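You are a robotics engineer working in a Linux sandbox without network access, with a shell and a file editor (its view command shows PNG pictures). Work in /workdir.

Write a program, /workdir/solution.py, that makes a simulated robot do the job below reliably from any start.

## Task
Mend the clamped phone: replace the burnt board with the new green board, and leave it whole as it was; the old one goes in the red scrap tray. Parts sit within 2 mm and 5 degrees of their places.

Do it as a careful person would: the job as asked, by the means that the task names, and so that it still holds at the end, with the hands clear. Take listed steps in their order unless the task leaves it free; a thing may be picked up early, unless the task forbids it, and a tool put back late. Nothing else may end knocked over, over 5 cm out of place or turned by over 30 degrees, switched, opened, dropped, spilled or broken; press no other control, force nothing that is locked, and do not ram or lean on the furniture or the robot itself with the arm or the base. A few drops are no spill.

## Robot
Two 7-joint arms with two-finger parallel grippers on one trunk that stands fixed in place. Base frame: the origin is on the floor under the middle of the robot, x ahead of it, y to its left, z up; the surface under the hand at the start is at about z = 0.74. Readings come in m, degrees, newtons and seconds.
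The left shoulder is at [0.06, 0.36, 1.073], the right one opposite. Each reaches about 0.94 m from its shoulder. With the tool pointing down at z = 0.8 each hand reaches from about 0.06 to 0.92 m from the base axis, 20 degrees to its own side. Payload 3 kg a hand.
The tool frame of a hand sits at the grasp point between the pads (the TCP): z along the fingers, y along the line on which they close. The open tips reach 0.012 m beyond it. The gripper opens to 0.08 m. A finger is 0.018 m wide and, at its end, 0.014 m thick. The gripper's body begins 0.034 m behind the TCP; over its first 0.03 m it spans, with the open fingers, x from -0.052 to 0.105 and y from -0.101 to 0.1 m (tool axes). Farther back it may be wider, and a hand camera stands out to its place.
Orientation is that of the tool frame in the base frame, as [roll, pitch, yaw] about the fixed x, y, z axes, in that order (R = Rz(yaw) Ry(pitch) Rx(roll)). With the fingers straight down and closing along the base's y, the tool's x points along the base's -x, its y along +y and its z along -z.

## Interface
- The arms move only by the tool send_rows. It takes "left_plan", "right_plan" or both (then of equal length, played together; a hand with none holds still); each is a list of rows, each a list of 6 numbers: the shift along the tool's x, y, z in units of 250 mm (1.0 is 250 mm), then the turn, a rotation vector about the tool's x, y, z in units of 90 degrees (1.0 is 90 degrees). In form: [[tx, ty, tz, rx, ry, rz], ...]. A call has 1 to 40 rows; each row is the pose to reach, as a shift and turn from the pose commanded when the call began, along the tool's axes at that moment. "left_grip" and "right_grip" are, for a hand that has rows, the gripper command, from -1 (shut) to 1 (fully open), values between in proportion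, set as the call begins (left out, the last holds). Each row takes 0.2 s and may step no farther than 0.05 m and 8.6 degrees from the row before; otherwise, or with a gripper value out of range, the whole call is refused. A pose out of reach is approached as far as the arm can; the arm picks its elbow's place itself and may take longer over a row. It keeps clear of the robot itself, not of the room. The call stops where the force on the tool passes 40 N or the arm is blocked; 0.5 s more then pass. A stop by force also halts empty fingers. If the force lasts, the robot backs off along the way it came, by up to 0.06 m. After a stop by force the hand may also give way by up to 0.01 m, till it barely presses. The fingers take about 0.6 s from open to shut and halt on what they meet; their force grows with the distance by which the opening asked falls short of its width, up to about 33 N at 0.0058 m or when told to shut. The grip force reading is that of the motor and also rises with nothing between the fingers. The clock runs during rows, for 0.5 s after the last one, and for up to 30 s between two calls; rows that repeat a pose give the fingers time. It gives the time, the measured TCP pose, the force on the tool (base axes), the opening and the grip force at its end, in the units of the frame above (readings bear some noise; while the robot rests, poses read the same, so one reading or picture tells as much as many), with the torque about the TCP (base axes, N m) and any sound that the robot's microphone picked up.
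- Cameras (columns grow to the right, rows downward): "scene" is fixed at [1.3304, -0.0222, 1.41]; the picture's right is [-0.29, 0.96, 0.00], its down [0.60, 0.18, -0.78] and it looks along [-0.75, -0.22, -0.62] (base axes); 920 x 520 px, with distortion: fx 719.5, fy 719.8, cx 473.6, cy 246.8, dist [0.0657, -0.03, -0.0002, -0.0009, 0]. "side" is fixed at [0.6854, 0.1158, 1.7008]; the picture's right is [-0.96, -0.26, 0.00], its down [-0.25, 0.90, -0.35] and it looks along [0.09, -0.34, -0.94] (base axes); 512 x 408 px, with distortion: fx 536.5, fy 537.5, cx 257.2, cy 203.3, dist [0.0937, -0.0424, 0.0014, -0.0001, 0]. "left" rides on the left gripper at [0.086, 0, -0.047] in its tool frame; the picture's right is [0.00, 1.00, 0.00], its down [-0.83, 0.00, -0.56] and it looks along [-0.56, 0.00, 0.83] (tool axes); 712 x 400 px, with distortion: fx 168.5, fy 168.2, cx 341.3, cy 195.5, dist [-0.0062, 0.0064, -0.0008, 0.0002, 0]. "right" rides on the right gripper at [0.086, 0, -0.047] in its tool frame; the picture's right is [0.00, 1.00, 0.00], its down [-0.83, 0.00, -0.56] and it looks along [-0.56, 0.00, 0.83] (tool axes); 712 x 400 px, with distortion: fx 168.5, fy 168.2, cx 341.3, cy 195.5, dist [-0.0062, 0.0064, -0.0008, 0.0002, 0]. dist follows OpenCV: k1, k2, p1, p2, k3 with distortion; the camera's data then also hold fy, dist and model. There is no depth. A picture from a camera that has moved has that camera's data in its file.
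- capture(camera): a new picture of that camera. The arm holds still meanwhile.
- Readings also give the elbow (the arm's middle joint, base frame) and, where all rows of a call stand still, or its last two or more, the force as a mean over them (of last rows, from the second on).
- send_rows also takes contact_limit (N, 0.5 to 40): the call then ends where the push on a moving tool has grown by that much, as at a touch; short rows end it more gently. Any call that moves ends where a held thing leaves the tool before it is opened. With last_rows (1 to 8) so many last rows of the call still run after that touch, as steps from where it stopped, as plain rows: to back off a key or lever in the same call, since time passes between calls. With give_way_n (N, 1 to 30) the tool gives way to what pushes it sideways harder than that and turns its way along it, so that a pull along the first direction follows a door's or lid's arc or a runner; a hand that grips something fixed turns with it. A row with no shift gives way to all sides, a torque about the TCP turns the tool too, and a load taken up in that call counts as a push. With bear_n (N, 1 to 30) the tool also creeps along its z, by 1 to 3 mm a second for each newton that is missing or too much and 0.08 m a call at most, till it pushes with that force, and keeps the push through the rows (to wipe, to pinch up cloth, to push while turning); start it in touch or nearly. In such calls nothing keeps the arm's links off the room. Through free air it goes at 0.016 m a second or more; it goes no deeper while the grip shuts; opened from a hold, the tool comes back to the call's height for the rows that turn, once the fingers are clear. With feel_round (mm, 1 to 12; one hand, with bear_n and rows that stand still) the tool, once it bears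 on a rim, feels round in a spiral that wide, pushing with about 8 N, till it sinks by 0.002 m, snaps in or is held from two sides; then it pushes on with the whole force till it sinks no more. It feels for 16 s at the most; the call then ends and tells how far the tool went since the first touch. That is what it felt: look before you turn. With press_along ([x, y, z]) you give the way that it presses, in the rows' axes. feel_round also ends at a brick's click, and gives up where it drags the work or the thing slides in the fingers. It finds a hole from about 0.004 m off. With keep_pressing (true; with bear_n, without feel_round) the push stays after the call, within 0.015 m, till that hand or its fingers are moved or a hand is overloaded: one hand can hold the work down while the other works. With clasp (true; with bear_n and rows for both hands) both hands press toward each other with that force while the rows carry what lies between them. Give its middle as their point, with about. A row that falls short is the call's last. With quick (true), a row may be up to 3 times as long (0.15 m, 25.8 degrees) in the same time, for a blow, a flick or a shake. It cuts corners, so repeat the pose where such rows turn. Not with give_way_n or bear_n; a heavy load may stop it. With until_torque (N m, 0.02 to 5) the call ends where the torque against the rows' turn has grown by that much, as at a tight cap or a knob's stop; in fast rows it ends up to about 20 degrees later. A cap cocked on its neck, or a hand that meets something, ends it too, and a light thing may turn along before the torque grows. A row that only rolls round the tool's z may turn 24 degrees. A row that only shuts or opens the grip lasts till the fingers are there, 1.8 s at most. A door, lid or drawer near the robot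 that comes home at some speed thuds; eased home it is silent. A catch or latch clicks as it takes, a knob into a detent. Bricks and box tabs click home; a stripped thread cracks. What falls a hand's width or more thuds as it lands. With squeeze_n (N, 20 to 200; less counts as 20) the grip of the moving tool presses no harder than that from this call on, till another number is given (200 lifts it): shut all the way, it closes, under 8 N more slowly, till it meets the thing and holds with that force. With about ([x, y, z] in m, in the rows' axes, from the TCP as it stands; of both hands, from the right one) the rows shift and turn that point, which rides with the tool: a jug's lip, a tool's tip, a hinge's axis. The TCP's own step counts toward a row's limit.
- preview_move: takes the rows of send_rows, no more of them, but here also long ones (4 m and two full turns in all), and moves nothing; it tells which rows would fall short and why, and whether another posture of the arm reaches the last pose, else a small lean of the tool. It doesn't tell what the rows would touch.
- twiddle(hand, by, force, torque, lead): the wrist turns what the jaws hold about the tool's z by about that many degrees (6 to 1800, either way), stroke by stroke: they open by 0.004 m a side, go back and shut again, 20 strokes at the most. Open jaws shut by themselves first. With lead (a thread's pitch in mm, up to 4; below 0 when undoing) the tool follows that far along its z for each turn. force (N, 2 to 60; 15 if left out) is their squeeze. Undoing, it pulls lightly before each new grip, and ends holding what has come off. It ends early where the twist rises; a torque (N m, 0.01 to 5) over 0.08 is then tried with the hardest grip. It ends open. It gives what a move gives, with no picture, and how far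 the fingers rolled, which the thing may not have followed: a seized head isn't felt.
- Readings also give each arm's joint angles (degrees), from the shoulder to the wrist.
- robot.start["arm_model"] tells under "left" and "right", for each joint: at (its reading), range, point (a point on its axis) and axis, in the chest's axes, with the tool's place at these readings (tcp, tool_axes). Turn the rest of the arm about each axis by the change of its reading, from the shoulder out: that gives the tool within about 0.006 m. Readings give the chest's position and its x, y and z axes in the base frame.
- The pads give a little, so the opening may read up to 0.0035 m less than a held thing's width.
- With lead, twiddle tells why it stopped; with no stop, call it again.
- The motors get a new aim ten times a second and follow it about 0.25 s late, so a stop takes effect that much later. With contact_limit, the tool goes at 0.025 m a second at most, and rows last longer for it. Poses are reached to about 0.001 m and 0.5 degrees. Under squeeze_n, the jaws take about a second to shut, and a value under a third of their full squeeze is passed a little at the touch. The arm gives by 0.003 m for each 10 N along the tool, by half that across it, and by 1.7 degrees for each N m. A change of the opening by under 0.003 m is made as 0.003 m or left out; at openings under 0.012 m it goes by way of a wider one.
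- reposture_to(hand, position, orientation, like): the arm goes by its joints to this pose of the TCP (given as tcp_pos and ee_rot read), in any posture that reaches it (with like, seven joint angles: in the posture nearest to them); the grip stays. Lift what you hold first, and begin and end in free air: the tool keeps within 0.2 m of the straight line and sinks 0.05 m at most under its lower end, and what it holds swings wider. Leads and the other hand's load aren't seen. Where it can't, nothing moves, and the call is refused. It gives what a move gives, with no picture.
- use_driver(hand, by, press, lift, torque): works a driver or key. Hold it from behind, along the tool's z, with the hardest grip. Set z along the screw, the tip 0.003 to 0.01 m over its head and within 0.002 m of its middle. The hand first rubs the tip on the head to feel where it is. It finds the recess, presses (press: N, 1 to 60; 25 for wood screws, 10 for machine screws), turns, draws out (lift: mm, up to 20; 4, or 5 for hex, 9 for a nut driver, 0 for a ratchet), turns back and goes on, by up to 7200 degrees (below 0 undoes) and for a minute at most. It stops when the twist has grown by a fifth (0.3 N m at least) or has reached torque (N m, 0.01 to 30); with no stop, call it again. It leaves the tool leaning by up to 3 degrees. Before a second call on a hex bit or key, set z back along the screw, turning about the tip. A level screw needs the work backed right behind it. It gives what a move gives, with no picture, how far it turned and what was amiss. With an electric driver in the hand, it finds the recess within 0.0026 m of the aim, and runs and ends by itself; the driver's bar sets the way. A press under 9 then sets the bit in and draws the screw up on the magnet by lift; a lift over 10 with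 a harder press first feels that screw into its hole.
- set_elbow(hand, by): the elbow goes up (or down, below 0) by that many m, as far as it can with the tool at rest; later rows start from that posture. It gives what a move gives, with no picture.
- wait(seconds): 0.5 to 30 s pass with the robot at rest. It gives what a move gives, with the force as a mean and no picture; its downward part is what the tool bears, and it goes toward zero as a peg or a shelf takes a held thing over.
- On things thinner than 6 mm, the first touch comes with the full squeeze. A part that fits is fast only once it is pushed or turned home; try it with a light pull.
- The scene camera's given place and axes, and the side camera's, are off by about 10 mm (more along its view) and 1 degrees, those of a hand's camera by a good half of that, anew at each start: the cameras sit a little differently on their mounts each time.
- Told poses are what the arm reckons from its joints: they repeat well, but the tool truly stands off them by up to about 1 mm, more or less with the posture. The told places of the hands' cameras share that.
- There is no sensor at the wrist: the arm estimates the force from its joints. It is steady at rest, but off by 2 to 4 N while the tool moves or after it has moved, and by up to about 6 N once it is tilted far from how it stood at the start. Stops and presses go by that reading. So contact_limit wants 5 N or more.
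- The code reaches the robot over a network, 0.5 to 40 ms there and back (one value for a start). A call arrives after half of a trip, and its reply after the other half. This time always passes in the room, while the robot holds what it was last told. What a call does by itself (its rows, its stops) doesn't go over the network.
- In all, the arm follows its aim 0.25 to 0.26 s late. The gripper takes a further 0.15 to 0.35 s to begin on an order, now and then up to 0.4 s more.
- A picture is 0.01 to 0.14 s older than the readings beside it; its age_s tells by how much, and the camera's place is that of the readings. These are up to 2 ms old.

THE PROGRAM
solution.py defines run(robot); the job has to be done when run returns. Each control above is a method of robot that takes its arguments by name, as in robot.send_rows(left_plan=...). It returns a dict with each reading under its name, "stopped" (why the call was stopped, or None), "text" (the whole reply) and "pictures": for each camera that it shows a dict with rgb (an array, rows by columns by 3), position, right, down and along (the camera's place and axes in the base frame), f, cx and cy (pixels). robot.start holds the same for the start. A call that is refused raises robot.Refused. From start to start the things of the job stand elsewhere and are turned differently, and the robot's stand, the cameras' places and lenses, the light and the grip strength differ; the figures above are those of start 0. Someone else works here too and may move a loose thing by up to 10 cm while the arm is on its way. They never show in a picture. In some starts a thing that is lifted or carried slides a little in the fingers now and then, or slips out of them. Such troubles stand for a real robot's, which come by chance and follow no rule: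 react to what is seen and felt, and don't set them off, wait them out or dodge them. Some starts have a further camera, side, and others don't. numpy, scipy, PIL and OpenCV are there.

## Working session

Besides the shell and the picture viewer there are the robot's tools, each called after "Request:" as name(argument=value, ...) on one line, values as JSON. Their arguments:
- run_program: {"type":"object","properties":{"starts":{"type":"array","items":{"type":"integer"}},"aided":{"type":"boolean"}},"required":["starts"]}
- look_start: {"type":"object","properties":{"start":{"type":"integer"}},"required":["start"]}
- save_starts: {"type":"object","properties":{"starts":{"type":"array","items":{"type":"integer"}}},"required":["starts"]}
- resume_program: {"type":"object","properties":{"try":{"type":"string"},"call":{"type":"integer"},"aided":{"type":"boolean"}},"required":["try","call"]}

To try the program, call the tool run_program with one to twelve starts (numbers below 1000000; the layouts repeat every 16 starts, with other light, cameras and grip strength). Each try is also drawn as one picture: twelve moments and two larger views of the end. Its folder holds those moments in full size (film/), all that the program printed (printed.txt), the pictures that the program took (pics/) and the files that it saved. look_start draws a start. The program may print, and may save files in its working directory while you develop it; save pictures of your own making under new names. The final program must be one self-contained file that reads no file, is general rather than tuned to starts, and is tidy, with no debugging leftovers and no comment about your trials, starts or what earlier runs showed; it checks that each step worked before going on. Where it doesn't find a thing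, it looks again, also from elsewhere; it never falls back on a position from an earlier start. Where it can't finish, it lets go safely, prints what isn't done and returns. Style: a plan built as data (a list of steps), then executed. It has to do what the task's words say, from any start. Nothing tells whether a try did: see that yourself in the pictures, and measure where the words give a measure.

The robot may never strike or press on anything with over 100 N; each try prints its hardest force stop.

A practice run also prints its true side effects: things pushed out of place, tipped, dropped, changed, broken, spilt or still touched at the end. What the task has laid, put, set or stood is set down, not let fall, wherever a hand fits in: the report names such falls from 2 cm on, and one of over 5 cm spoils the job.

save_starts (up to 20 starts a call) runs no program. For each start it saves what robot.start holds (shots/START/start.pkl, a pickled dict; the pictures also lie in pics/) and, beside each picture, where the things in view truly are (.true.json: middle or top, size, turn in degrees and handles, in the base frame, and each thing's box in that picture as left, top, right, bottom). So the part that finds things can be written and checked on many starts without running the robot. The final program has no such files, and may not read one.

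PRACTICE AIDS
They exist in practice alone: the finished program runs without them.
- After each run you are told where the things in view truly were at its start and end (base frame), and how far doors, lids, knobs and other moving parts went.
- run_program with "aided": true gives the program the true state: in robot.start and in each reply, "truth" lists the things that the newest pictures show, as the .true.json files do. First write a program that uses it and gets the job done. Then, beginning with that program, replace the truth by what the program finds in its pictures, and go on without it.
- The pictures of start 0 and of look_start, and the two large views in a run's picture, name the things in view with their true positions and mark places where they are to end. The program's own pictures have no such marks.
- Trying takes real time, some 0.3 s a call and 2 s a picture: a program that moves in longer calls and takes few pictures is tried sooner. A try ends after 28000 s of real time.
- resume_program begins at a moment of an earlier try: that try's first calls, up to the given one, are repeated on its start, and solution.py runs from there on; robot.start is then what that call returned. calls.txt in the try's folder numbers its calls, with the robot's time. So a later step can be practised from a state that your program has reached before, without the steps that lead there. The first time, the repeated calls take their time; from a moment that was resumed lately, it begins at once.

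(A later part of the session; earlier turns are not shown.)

Request:
run_program(starts=[60,61,62,63,64,65,66,67,68,69])

```text
start 60: the program ran to its end; ended at 319 s after 223 calls; force stops 0; side effects: none; picture: runs/042_start60/film.png
truly, at the start (base frame, m): new green board middle [0.714, -0.203, 0.758], turned -180.0 degrees; small screen middle [0.836, -0.231, 0.787], turned -180.0 degrees; keypad middle [0.836, -0.175, 0.789], turned -180.0 degrees; rear shell middle [0.836, -0.203, 0.781], turned -180.0 degrees; front cover middle [0.836, -0.203, 0.785], turned -180.0 degrees; scrap top [0.631, -0.203, 0.752], turned -180.0 degrees; red scrap tray middle [0.631, -0.203, 0.757], turned -180.0 degrees; repair leaflet middle [0.836, -0.479, 0.873], turned -180.0 degrees
truly, at the end (base frame, m): new green board middle [0.837, -0.203, 0.784], turned -180.0 degrees; small screen middle [0.837, -0.23, 0.787], turned -180.0 degrees; keypad middle [0.837, -0.175, 0.789], turned -180.0 degrees; rear shell middle [0.837, -0.203, 0.781], turned -180.0 degrees; front cover middle [0.837, -0.203, 0.785], turned -180.0 degrees; burnt board middle [0.631, -0.201, 0.754], turned -180.0 degrees; scrap top [0.631, -0.203, 0.752], turned -180.0 degrees; red scrap tray middle [0.631, -0.203, 0.757], turned -180.0 degrees; repair leaflet middle [0.836, -0.479, 0.873], turned -180.0 degrees; phone vice middle [0.837, -0.203, 0.762], turned -180.0 degrees; repair job board middle [0.836, -0.213, 0.748], turned -180.0 degrees
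Done: find the phone, the new board and the tray
Done: take the cover off
Done: take the keypad out
Done: take the screen out
Done: put the burnt board in the scrap tray
Done: fit the new board
Done: fit the screen
Done: fit the keypad
Done: put the cover on
Done: press the cover home
Done: take the hand away

start 61: the program ran to its end; ended at 307 s after 221 calls; force stops 0; side effects: none; picture: runs/042_start61/film.png
truly, at the start (base frame, m): new green board middle [0.714, -0.203, 0.758], turned -180.0 degrees; small screen middle [0.836, -0.231, 0.787], turned -180.0 degrees; keypad middle [0.836, -0.175, 0.789], turned -180.0 degrees; rear shell middle [0.836, -0.203, 0.781], turned -180.0 degrees; front cover middle [0.836, -0.203, 0.785], turned -180.0 degrees; scrap top [0.631, -0.203, 0.752], turned -180.0 degrees; red scrap tray middle [0.631, -0.203, 0.757], turned -180.0 degrees
truly, at the end (base frame, m): new green board middle [0.836, -0.203, 0.784], turned -180.0 degrees; small screen middle [0.836, -0.23, 0.787], turned -180.0 degrees; keypad middle [0.836, -0.175, 0.789], turned -180.0 degrees; rear shell middle [0.836, -0.203, 0.781], turned -180.0 degrees; front cover middle [0.836, -0.203, 0.785], turned -180.0 degrees; burnt board middle [0.631, -0.201, 0.754], turned -180.0 degrees; scrap top [0.631, -0.203, 0.752], turned -180.0 degrees; red scrap tray middle [0.631, -0.203, 0.757], turned -180.0 degrees; repair leaflet middle [0.836, -0.479, 0.873], turned -180.0 degrees; phone vice middle [0.836, -0.203, 0.762], turned -180.0 degrees; repair job board middle [0.836, -0.213, 0.748], turned -180.0 degrees
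Done: find the phone, the new board and the tray
Done: take the cover off
Done: take the keypad out
Done: take the screen out
Done: put the burnt board in the scrap tray
Done: fit the new board
Done: fit the screen
Done: fit the keypad
Done: put the cover on
Done: press the cover home
Done: take the hand away

start 62: the program ran to its end; ended at 372 s after 250 calls; force stops 0; side effects: none; picture: runs/042_start62/film.png
truly, at the start (base frame, m): new green board middle [0.714, -0.203, 0.758], turned 180.0 degrees; small screen middle [0.836, -0.231, 0.787], turned -180.0 degrees; keypad middle [0.836, -0.176, 0.789], turned 180.0 degrees; rear shell middle [0.836, -0.203, 0.781], turned -180.0 degrees; front cover middle [0.836, -0.203, 0.785], turned -180.0 degrees; scrap top [0.631, -0.203, 0.752], turned 180.0 degrees; red scrap tray middle [0.631, -0.203, 0.757], turned 180.0 degrees
truly, at the end (base frame, m): new green board middle [0.837, -0.203, 0.784], turned -180.0 degrees; small screen middle [0.837, -0.23, 0.787], turned -180.0 degrees; keypad middle [0.837, -0.175, 0.789], turned -180.0 degrees; rear shell middle [0.837, -0.203, 0.781], turned -180.0 degrees; front cover middle [0.837, -0.203, 0.785], turned 180.0 degrees; burnt board middle [0.632, -0.202, 0.754], turned 180.0 degrees; scrap top [0.631, -0.203, 0.752], turned -180.0 degrees; red scrap tray middle [0.631, -0.203, 0.757], turned -180.0 degrees; repair leaflet middle [0.836, -0.48, 0.873], turned 180.0 degrees; phone vice middle [0.837, -0.203, 0.762], turned -180.0 degrees; repair job board middle [0.836, -0.213, 0.748], turned -180.0 degrees
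Done: find the phone, the new board and the tray
Done: take the cover off
Done: take the keypad out
Done: take the screen out
Done: put the burnt board in the scrap tray
Done: fit the new board
Done: fit the screen
Done: fit the keypad
Setback (put the cover on): the arm stopped: stopped in row 8 (right hand): the held thing left the tool; the commanded pose is now the measured one
Done: put the cover on
Done: press the cover home
Done: take the hand away

start 63: the program ran to its end; ended at 296 s after 218 calls; force stops 0; side effects: none; picture: runs/042_start63/film.png
truly, at the start (base frame, m): new green board middle [0.714, -0.203, 0.758], turned 180.0 degrees; small screen middle [0.836, -0.231, 0.787], turned -180.0 degrees; keypad middle [0.836, -0.176, 0.789], turned 180.0 degrees; rear shell middle [0.836, -0.203, 0.781], turned -180.0 degrees; front cover middle [0.836, -0.203, 0.785], turned -180.0 degrees; scrap top [0.631, -0.203, 0.752], turned 180.0 degrees; red scrap tray middle [0.631, -0.203, 0.757], turned 180.0 degrees
truly, at the end (base frame, m): new green board middle [0.836, -0.203, 0.784], turned -180.0 degrees; small screen middle [0.837, -0.231, 0.787], turned -180.0 degrees; keypad middle [0.836, -0.175, 0.789], turned -180.0 degrees; rear shell middle [0.836, -0.203, 0.781], turned -180.0 degrees; front cover middle [0.836, -0.203, 0.785], turned -180.0 degrees; burnt board middle [0.631, -0.201, 0.754], turned 180.0 degrees; scrap top [0.631, -0.203, 0.752], turned -180.0 degrees; red scrap tray middle [0.631, -0.203, 0.757], turned -180.0 degrees; repair leaflet middle [0.836, -0.48, 0.873], turned 180.0 degrees; phone vice middle [0.836, -0.203, 0.762], turned -180.0 degrees; repair job board middle [0.836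, -0.213, 0.748], turned -180.0 degrees
Done: find the phone, the new board and the tray
Done: take the cover off
Done: take the keypad out
Done: take the screen out
Done: put the burnt board in the scrap tray
Done: fit the new board
Done: fit the screen
Done: fit the keypad
Done: put the cover on
Done: press the cover home
Done: take the hand away

start 64: the program ran to its end; ended at 294 s after 215 calls; force stops 0; side effects: none; picture: runs/042_start64/film.png
truly, at the start (base frame, m): new green board middle [0.714, -0.203, 0.758], turned -180.0 degrees; small screen middle [0.836, -0.231, 0.787], turned -180.0 degrees; keypad middle [0.836, -0.175, 0.789], turned -180.0 degrees; rear shell middle [0.836, -0.203, 0.781], turned -180.0 degrees; front cover middle [0.836, -0.203, 0.785], turned -180.0 degrees; scrap top [0.631, -0.203, 0.752], turned -180.0 degrees; red scrap tray middle [0.631, -0.203, 0.757], turned -180.0 degrees
truly, at the end (base frame, m): new green board middle [0.836, -0.203, 0.784], turned -180.0 degrees; small screen middle [0.836, -0.231, 0.787], turned -180.0 degrees; keypad middle [0.835, -0.175, 0.789], turned -180.0 degrees; rear shell middle [0.836, -0.203, 0.781], turned -180.0 degrees; front cover middle [0.836, -0.203, 0.785], turned 180.0 degrees; burnt board middle [0.631, -0.201, 0.754], turned -180.0 degrees; scrap top [0.631, -0.203, 0.752], turned -180.0 degrees; red scrap tray middle [0.631, -0.203, 0.757], turned -180.0 degrees; repair leaflet middle [0.825, -0.479, 0.873], turned -179.0 degrees; phone vice middle [0.836, -0.203, 0.762], turned -180.0 degrees; repair job board middle [0.836, -0.213, 0.748], turned -180.0 degrees
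Done: find the phone, the new board and the tray
Done: take the cover off
Done: take the keypad out
Done: take the screen out
Done: put the burnt board in the scrap tray
Done: fit the new board
Done: fit the screen
Done: fit the keypad
Done: put the cover on
Done: press the cover home
Done: take the hand away

start 65: the program ran to its end; ended at 311 s after 222 calls; force stops 0; side effects: none; picture: runs/042_start65/film.png
truly, at the start (base frame, m): new green board middle [0.714, -0.203, 0.758], turned -180.0 degrees; small screen middle [0.836, -0.231, 0.787], turned -180.0 degrees; keypad middle [0.836, -0.175, 0.789], turned -180.0 degrees; rear shell middle [0.836, -0.203, 0.781], turned -180.0 degrees; front cover middle [0.836, -0.203, 0.785], turned -180.0 degrees; scrap top [0.631, -0.203, 0.752], turned -180.0 degrees; red scrap tray middle [0.631, -0.203, 0.757], turned -180.0 degrees
truly, at the end (base frame, m): new green board middle [0.836, -0.203, 0.784], turned -180.0 degrees; small screen middle [0.835, -0.231, 0.787], turned 180.0 degrees; keypad middle [0.836, -0.176, 0.789], turned -180.0 degrees; rear shell middle [0.835, -0.203, 0.781], turned -180.0 degrees; front cover middle [0.835, -0.203, 0.785], turned -180.0 degrees; burnt board middle [0.631, -0.202, 0.754], turned 180.0 degrees; scrap top [0.631, -0.203, 0.752], turned -180.0 degrees; red scrap tray middle [0.631, -0.203, 0.757], turned -180.0 degrees; repair leaflet middle [0.865, -0.482, 0.873], turned 180.0 degrees; phone vice middle [0.835, -0.203, 0.762], turned -180.0 degrees; repair job board middle [0.836, -0.213, 0.748], turned -180.0 degrees
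Done: find the phone, the new board and the tray
Done: take the cover off
Done: take the keypad out
Done: take the screen out
Done: put the burnt board in the scrap tray
Done: fit the new board
Done: fit the screen
Done: fit the keypad
Done: put the cover on
Done: press the cover home
Done: take the hand away

start 66: the program ran to its end; ended at 287 s after 216 calls; force stops 0; side effects: none; picture: runs/042_start66/film.png
truly, at the start (base frame, m): new green board middle [0.714, -0.203, 0.758], turned -180.0 degrees; small screen middle [0.836, -0.231, 0.787], turned -180.0 degrees; keypad middle [0.836, -0.175, 0.789], turned -180.0 degrees; rear shell middle [0.836, -0.203, 0.781], turned -180.0 degrees; front cover middle [0.836, -0.203, 0.785], turned -180.0 degrees; scrap top [0.631, -0.203, 0.752], turned -180.0 degrees; red scrap tray middle [0.631, -0.203, 0.757], turned -180.0 degrees
truly, at the end (base frame, m): new green board middle [0.836, -0.203, 0.784], turned -180.0 degrees; small screen middle [0.836, -0.231, 0.787], turned -180.0 degrees; keypad middle [0.836, -0.175, 0.789], turned -180.0 degrees; rear shell middle [0.836, -0.203, 0.781], turned -180.0 degrees; front cover middle [0.836, -0.203, 0.785], turned -180.0 degrees; burnt board middle [0.631, -0.201, 0.754], turned 180.0 degrees; scrap top [0.631, -0.203, 0.752], turned -180.0 degrees; red scrap tray middle [0.631, -0.203, 0.757], turned -180.0 degrees; repair leaflet middle [0.825, -0.477, 0.873], turned -180.0 degrees; phone vice middle [0.836, -0.203, 0.762], turned -180.0 degrees; repair job board middle [0.836, -0.213, 0.748], turned -180.0 degrees
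Done: find the phone, the new board and the tray
Done: take the cover off
Done: take the keypad out
Done: take the screen out
Done: put the burnt board in the scrap tray
Done: fit the new board
Done: fit the screen
Done: fit the keypad
Done: put the cover on
Done: press the cover home
Done: take the hand away

start 67: the program ran to its end; ended at 417 s after 274 calls; force stops 0; side effects: none; picture: runs/042_start67/film.png
truly, at the start (base frame, m): new green board middle [0.714, -0.203, 0.758], turned -180.0 degrees; small screen middle [0.836, -0.231, 0.787], turned -180.0 degrees; keypad middle [0.836, -0.175, 0.789], turned -180.0 degrees; rear shell middle [0.836, -0.203, 0.781], turned -180.0 degrees; front cover middle [0.836, -0.203, 0.785], turned -180.0 degrees; scrap top [0.631, -0.203, 0.752], turned -180.0 degrees; red scrap tray middle [0.631, -0.203, 0.757], turned -180.0 degrees; repair leaflet middle [0.828, -0.484, 0.873], turned -180.0 degrees
truly, at the end (base frame, m): new green board middle [0.836, -0.203, 0.784], turned -180.0 degrees; small screen middle [0.836, -0.23, 0.787], turned -180.0 degrees; keypad middle [0.836, -0.175, 0.789], turned -180.0 degrees; rear shell middle [0.836, -0.203, 0.781], turned -180.0 degrees; front cover middle [0.836, -0.203, 0.785], turned -180.0 degrees; burnt board middle [0.631, -0.201, 0.754], turned -179.0 degrees; scrap top [0.631, -0.203, 0.752], turned -180.0 degrees; red scrap tray middle [0.631, -0.203, 0.757], turned -180.0 degrees; repair leaflet middle [0.828, -0.484, 0.873], turned -180.0 degrees; phone vice middle [0.836, -0.203, 0.762], turned -180.0 degrees; repair job board middle [0.836, -0.213, 0.748], turned -180.0 degrees
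Done: find the phone, the new board and the tray
Done: take the cover off
Done: take the keypad out
Done: take the screen out
Done: put the burnt board in the scrap tray
Done: fit the new board
Setback (fit the screen): the arm stopped: stopped in row 10 (right hand): the held thing left the tool; the commanded pose is now the measured one
Done: fit the screen
Done: fit the keypad
Done: put the cover on
Done: press the cover home
Done: take the hand away

start 68: the program ran to its end; ended at 307 s after 224 calls; force stops 0; side effects: none; picture: runs/042_start68/film.png
truly, at the start (base frame, m): new green board middle [0.714, -0.203, 0.758], turned -180.0 degrees; small screen middle [0.836, -0.231, 0.787], turned -180.0 degrees; keypad middle [0.836, -0.175, 0.789], turned -180.0 degrees; rear shell middle [0.836, -0.203, 0.781], turned -180.0 degrees; front cover middle [0.836, -0.203, 0.785], turned -180.0 degrees; scrap top [0.618, -0.197, 0.752], turned -170.0 degrees; red scrap tray middle [0.618, -0.197, 0.757], turned -170.0 degrees
truly, at the end (base frame, m): new green board middle [0.836, -0.203, 0.784], turned -180.0 degrees; small screen middle [0.836, -0.231, 0.787], turned -180.0 degrees; keypad middle [0.837, -0.175, 0.789], turned -180.0 degrees; rear shell middle [0.836, -0.203, 0.781], turned 180.0 degrees; front cover middle [0.836, -0.203, 0.785], turned -180.0 degrees; burnt board middle [0.618, -0.195, 0.754], turned -171.0 degrees; scrap top [0.618, -0.197, 0.752], turned -170.0 degrees; red scrap tray middle [0.618, -0.197, 0.757], turned -170.0 degrees; repair leaflet middle [0.83, -0.476, 0.873], turned 178.0 degrees; phone vice middle [0.836, -0.203, 0.762], turned 180.0 degrees; repair job board middle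 [0.836, -0.213, 0.748], turned -180.0 degrees
Done: find the phone, the new board and the tray
Done: take the cover off
Done: take the keypad out
Done: take the screen out
Done: put the burnt board in the scrap tray
Done: fit the new board
Done: fit the screen
Done: fit the keypad
Done: put the cover on
Done: press the cover home
Done: take the hand away

start 69: the program ran to its end; ended at 307 s after 221 calls; force stops 0; side effects: none; picture: runs/042_start69/film.png
truly, at the start (base frame, m): new green board middle [0.714, -0.203, 0.758], turned -180.0 degrees; small screen middle [0.836, -0.231, 0.787], turned -180.0 degrees; keypad middle [0.836, -0.175, 0.789], turned -180.0 degrees; rear shell middle [0.836, -0.203, 0.781], turned -180.0 degrees; front cover middle [0.836, -0.203, 0.785], turned -180.0 degrees; scrap top [0.631, -0.203, 0.752], turned -180.0 degrees; red scrap tray middle [0.631, -0.203, 0.757], turned -180.0 degrees
truly, at the end (base frame, m): new green board middle [0.837, -0.202, 0.784], turned -180.0 degrees; small screen middle [0.837, -0.23, 0.787], turned 180.0 degrees; keypad middle [0.837, -0.175, 0.789], turned -180.0 degrees; rear shell middle [0.837, -0.202, 0.781], turned -180.0 degrees; front cover middle [0.837, -0.202, 0.785], turned -179.0 degrees; burnt board middle [0.632, -0.201, 0.754], turned 180.0 degrees; scrap top [0.631, -0.203, 0.752], turned -180.0 degrees; red scrap tray middle [0.631, -0.203, 0.757], turned -180.0 degrees; repair leaflet middle [0.861, -0.479, 0.873], turned -178.0 degrees; phone vice middle [0.837, -0.202, 0.762], turned -180.0 degrees; repair job board middle [0.836, -0.213, 0.748], turned -180.0 degrees
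Done: find the phone, the new board and the tray
Done: take the cover off
Done: take the keypad out
Done: take the screen out
Done: put the burnt board in the scrap tray
Done: fit the new board
Done: fit the screen
Done: fit the keypad
Done: put the cover on
Done: press the cover home
Done: take the hand away
```

View /workdir/runs/042_start67/film.png

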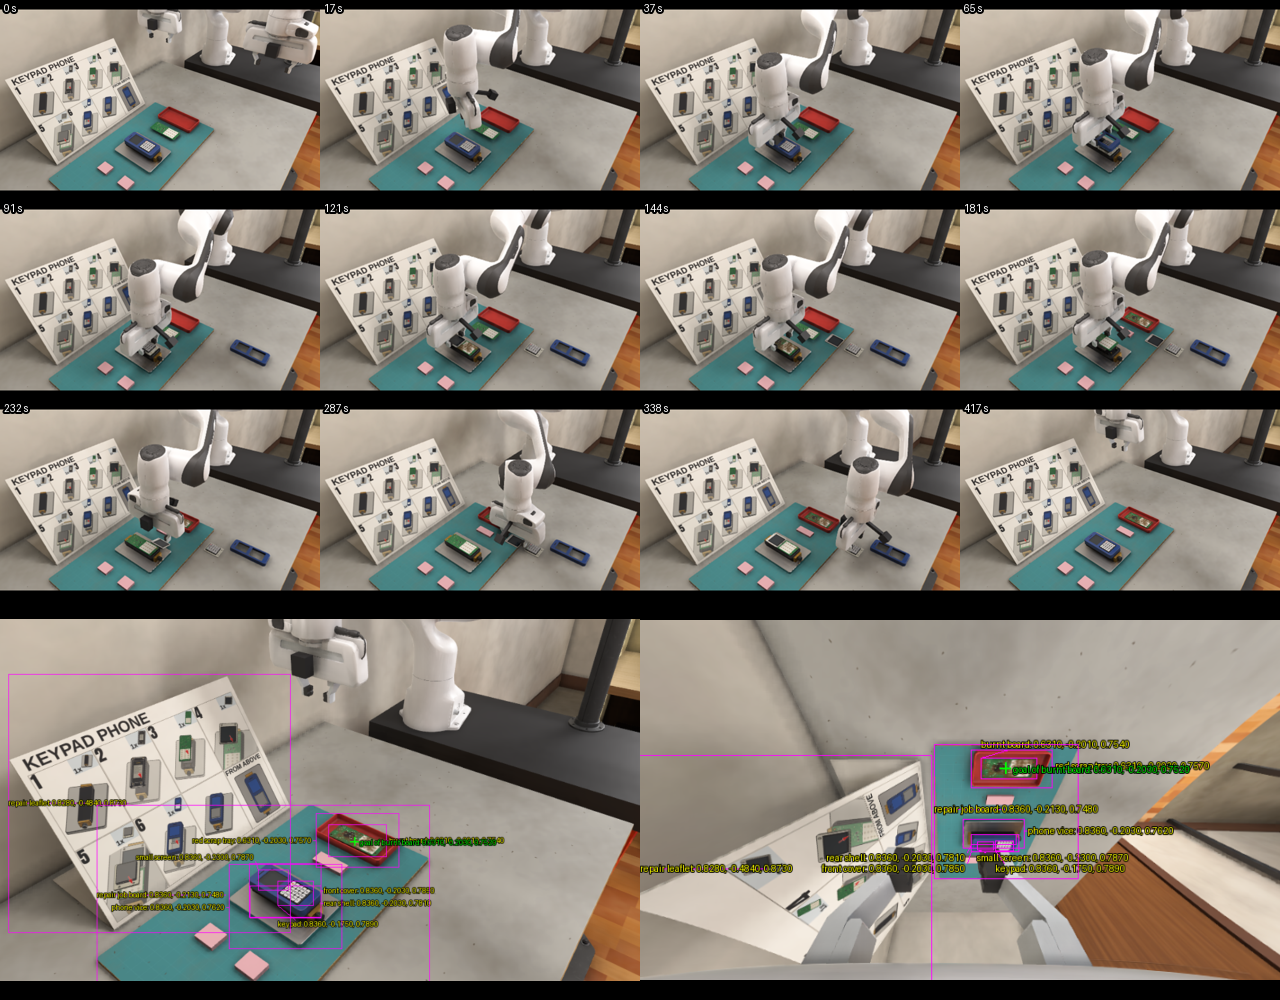

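```bash
cd /workdir && cmp solution.py old/solution_v4.py && echo same && grep -n "#" solution.py | cut -c1-130
```

```text
same
18:# ------------------------------------------------------------------ poses (4 x 4 matrices)
129:# ------------------------------------------------------------------ pictures
241:# ------------------------------------------------------------------ fitting a drawing's edges to pictures
415:# ------------------------------------------------------------------ searching pictures for a coloured sketch
524:# ------------------------------------------------------------------ the things of the job
525:# Lengths in mm. A part's frame lies under its middle, x toward the keypad's end of the phone. The vice's frame
526:# lies on the mat, under the phone's middle.
684:# ------------------------------------------------------------------ the arm
821:# ------------------------------------------------------------------ what stands where
935:# ------------------------------------------------------------------ finding and measuring things
1068:# ------------------------------------------------------------------ handling parts
1363:# ------------------------------------------------------------------ the work
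1383:    # -------------------------------------------------------------- taking stock
1504:    # -------------------------------------------------------------- moving parts
1586:    # -------------------------------------------------------------- the steps
1668:# ------------------------------------------------------------------ the plan
```

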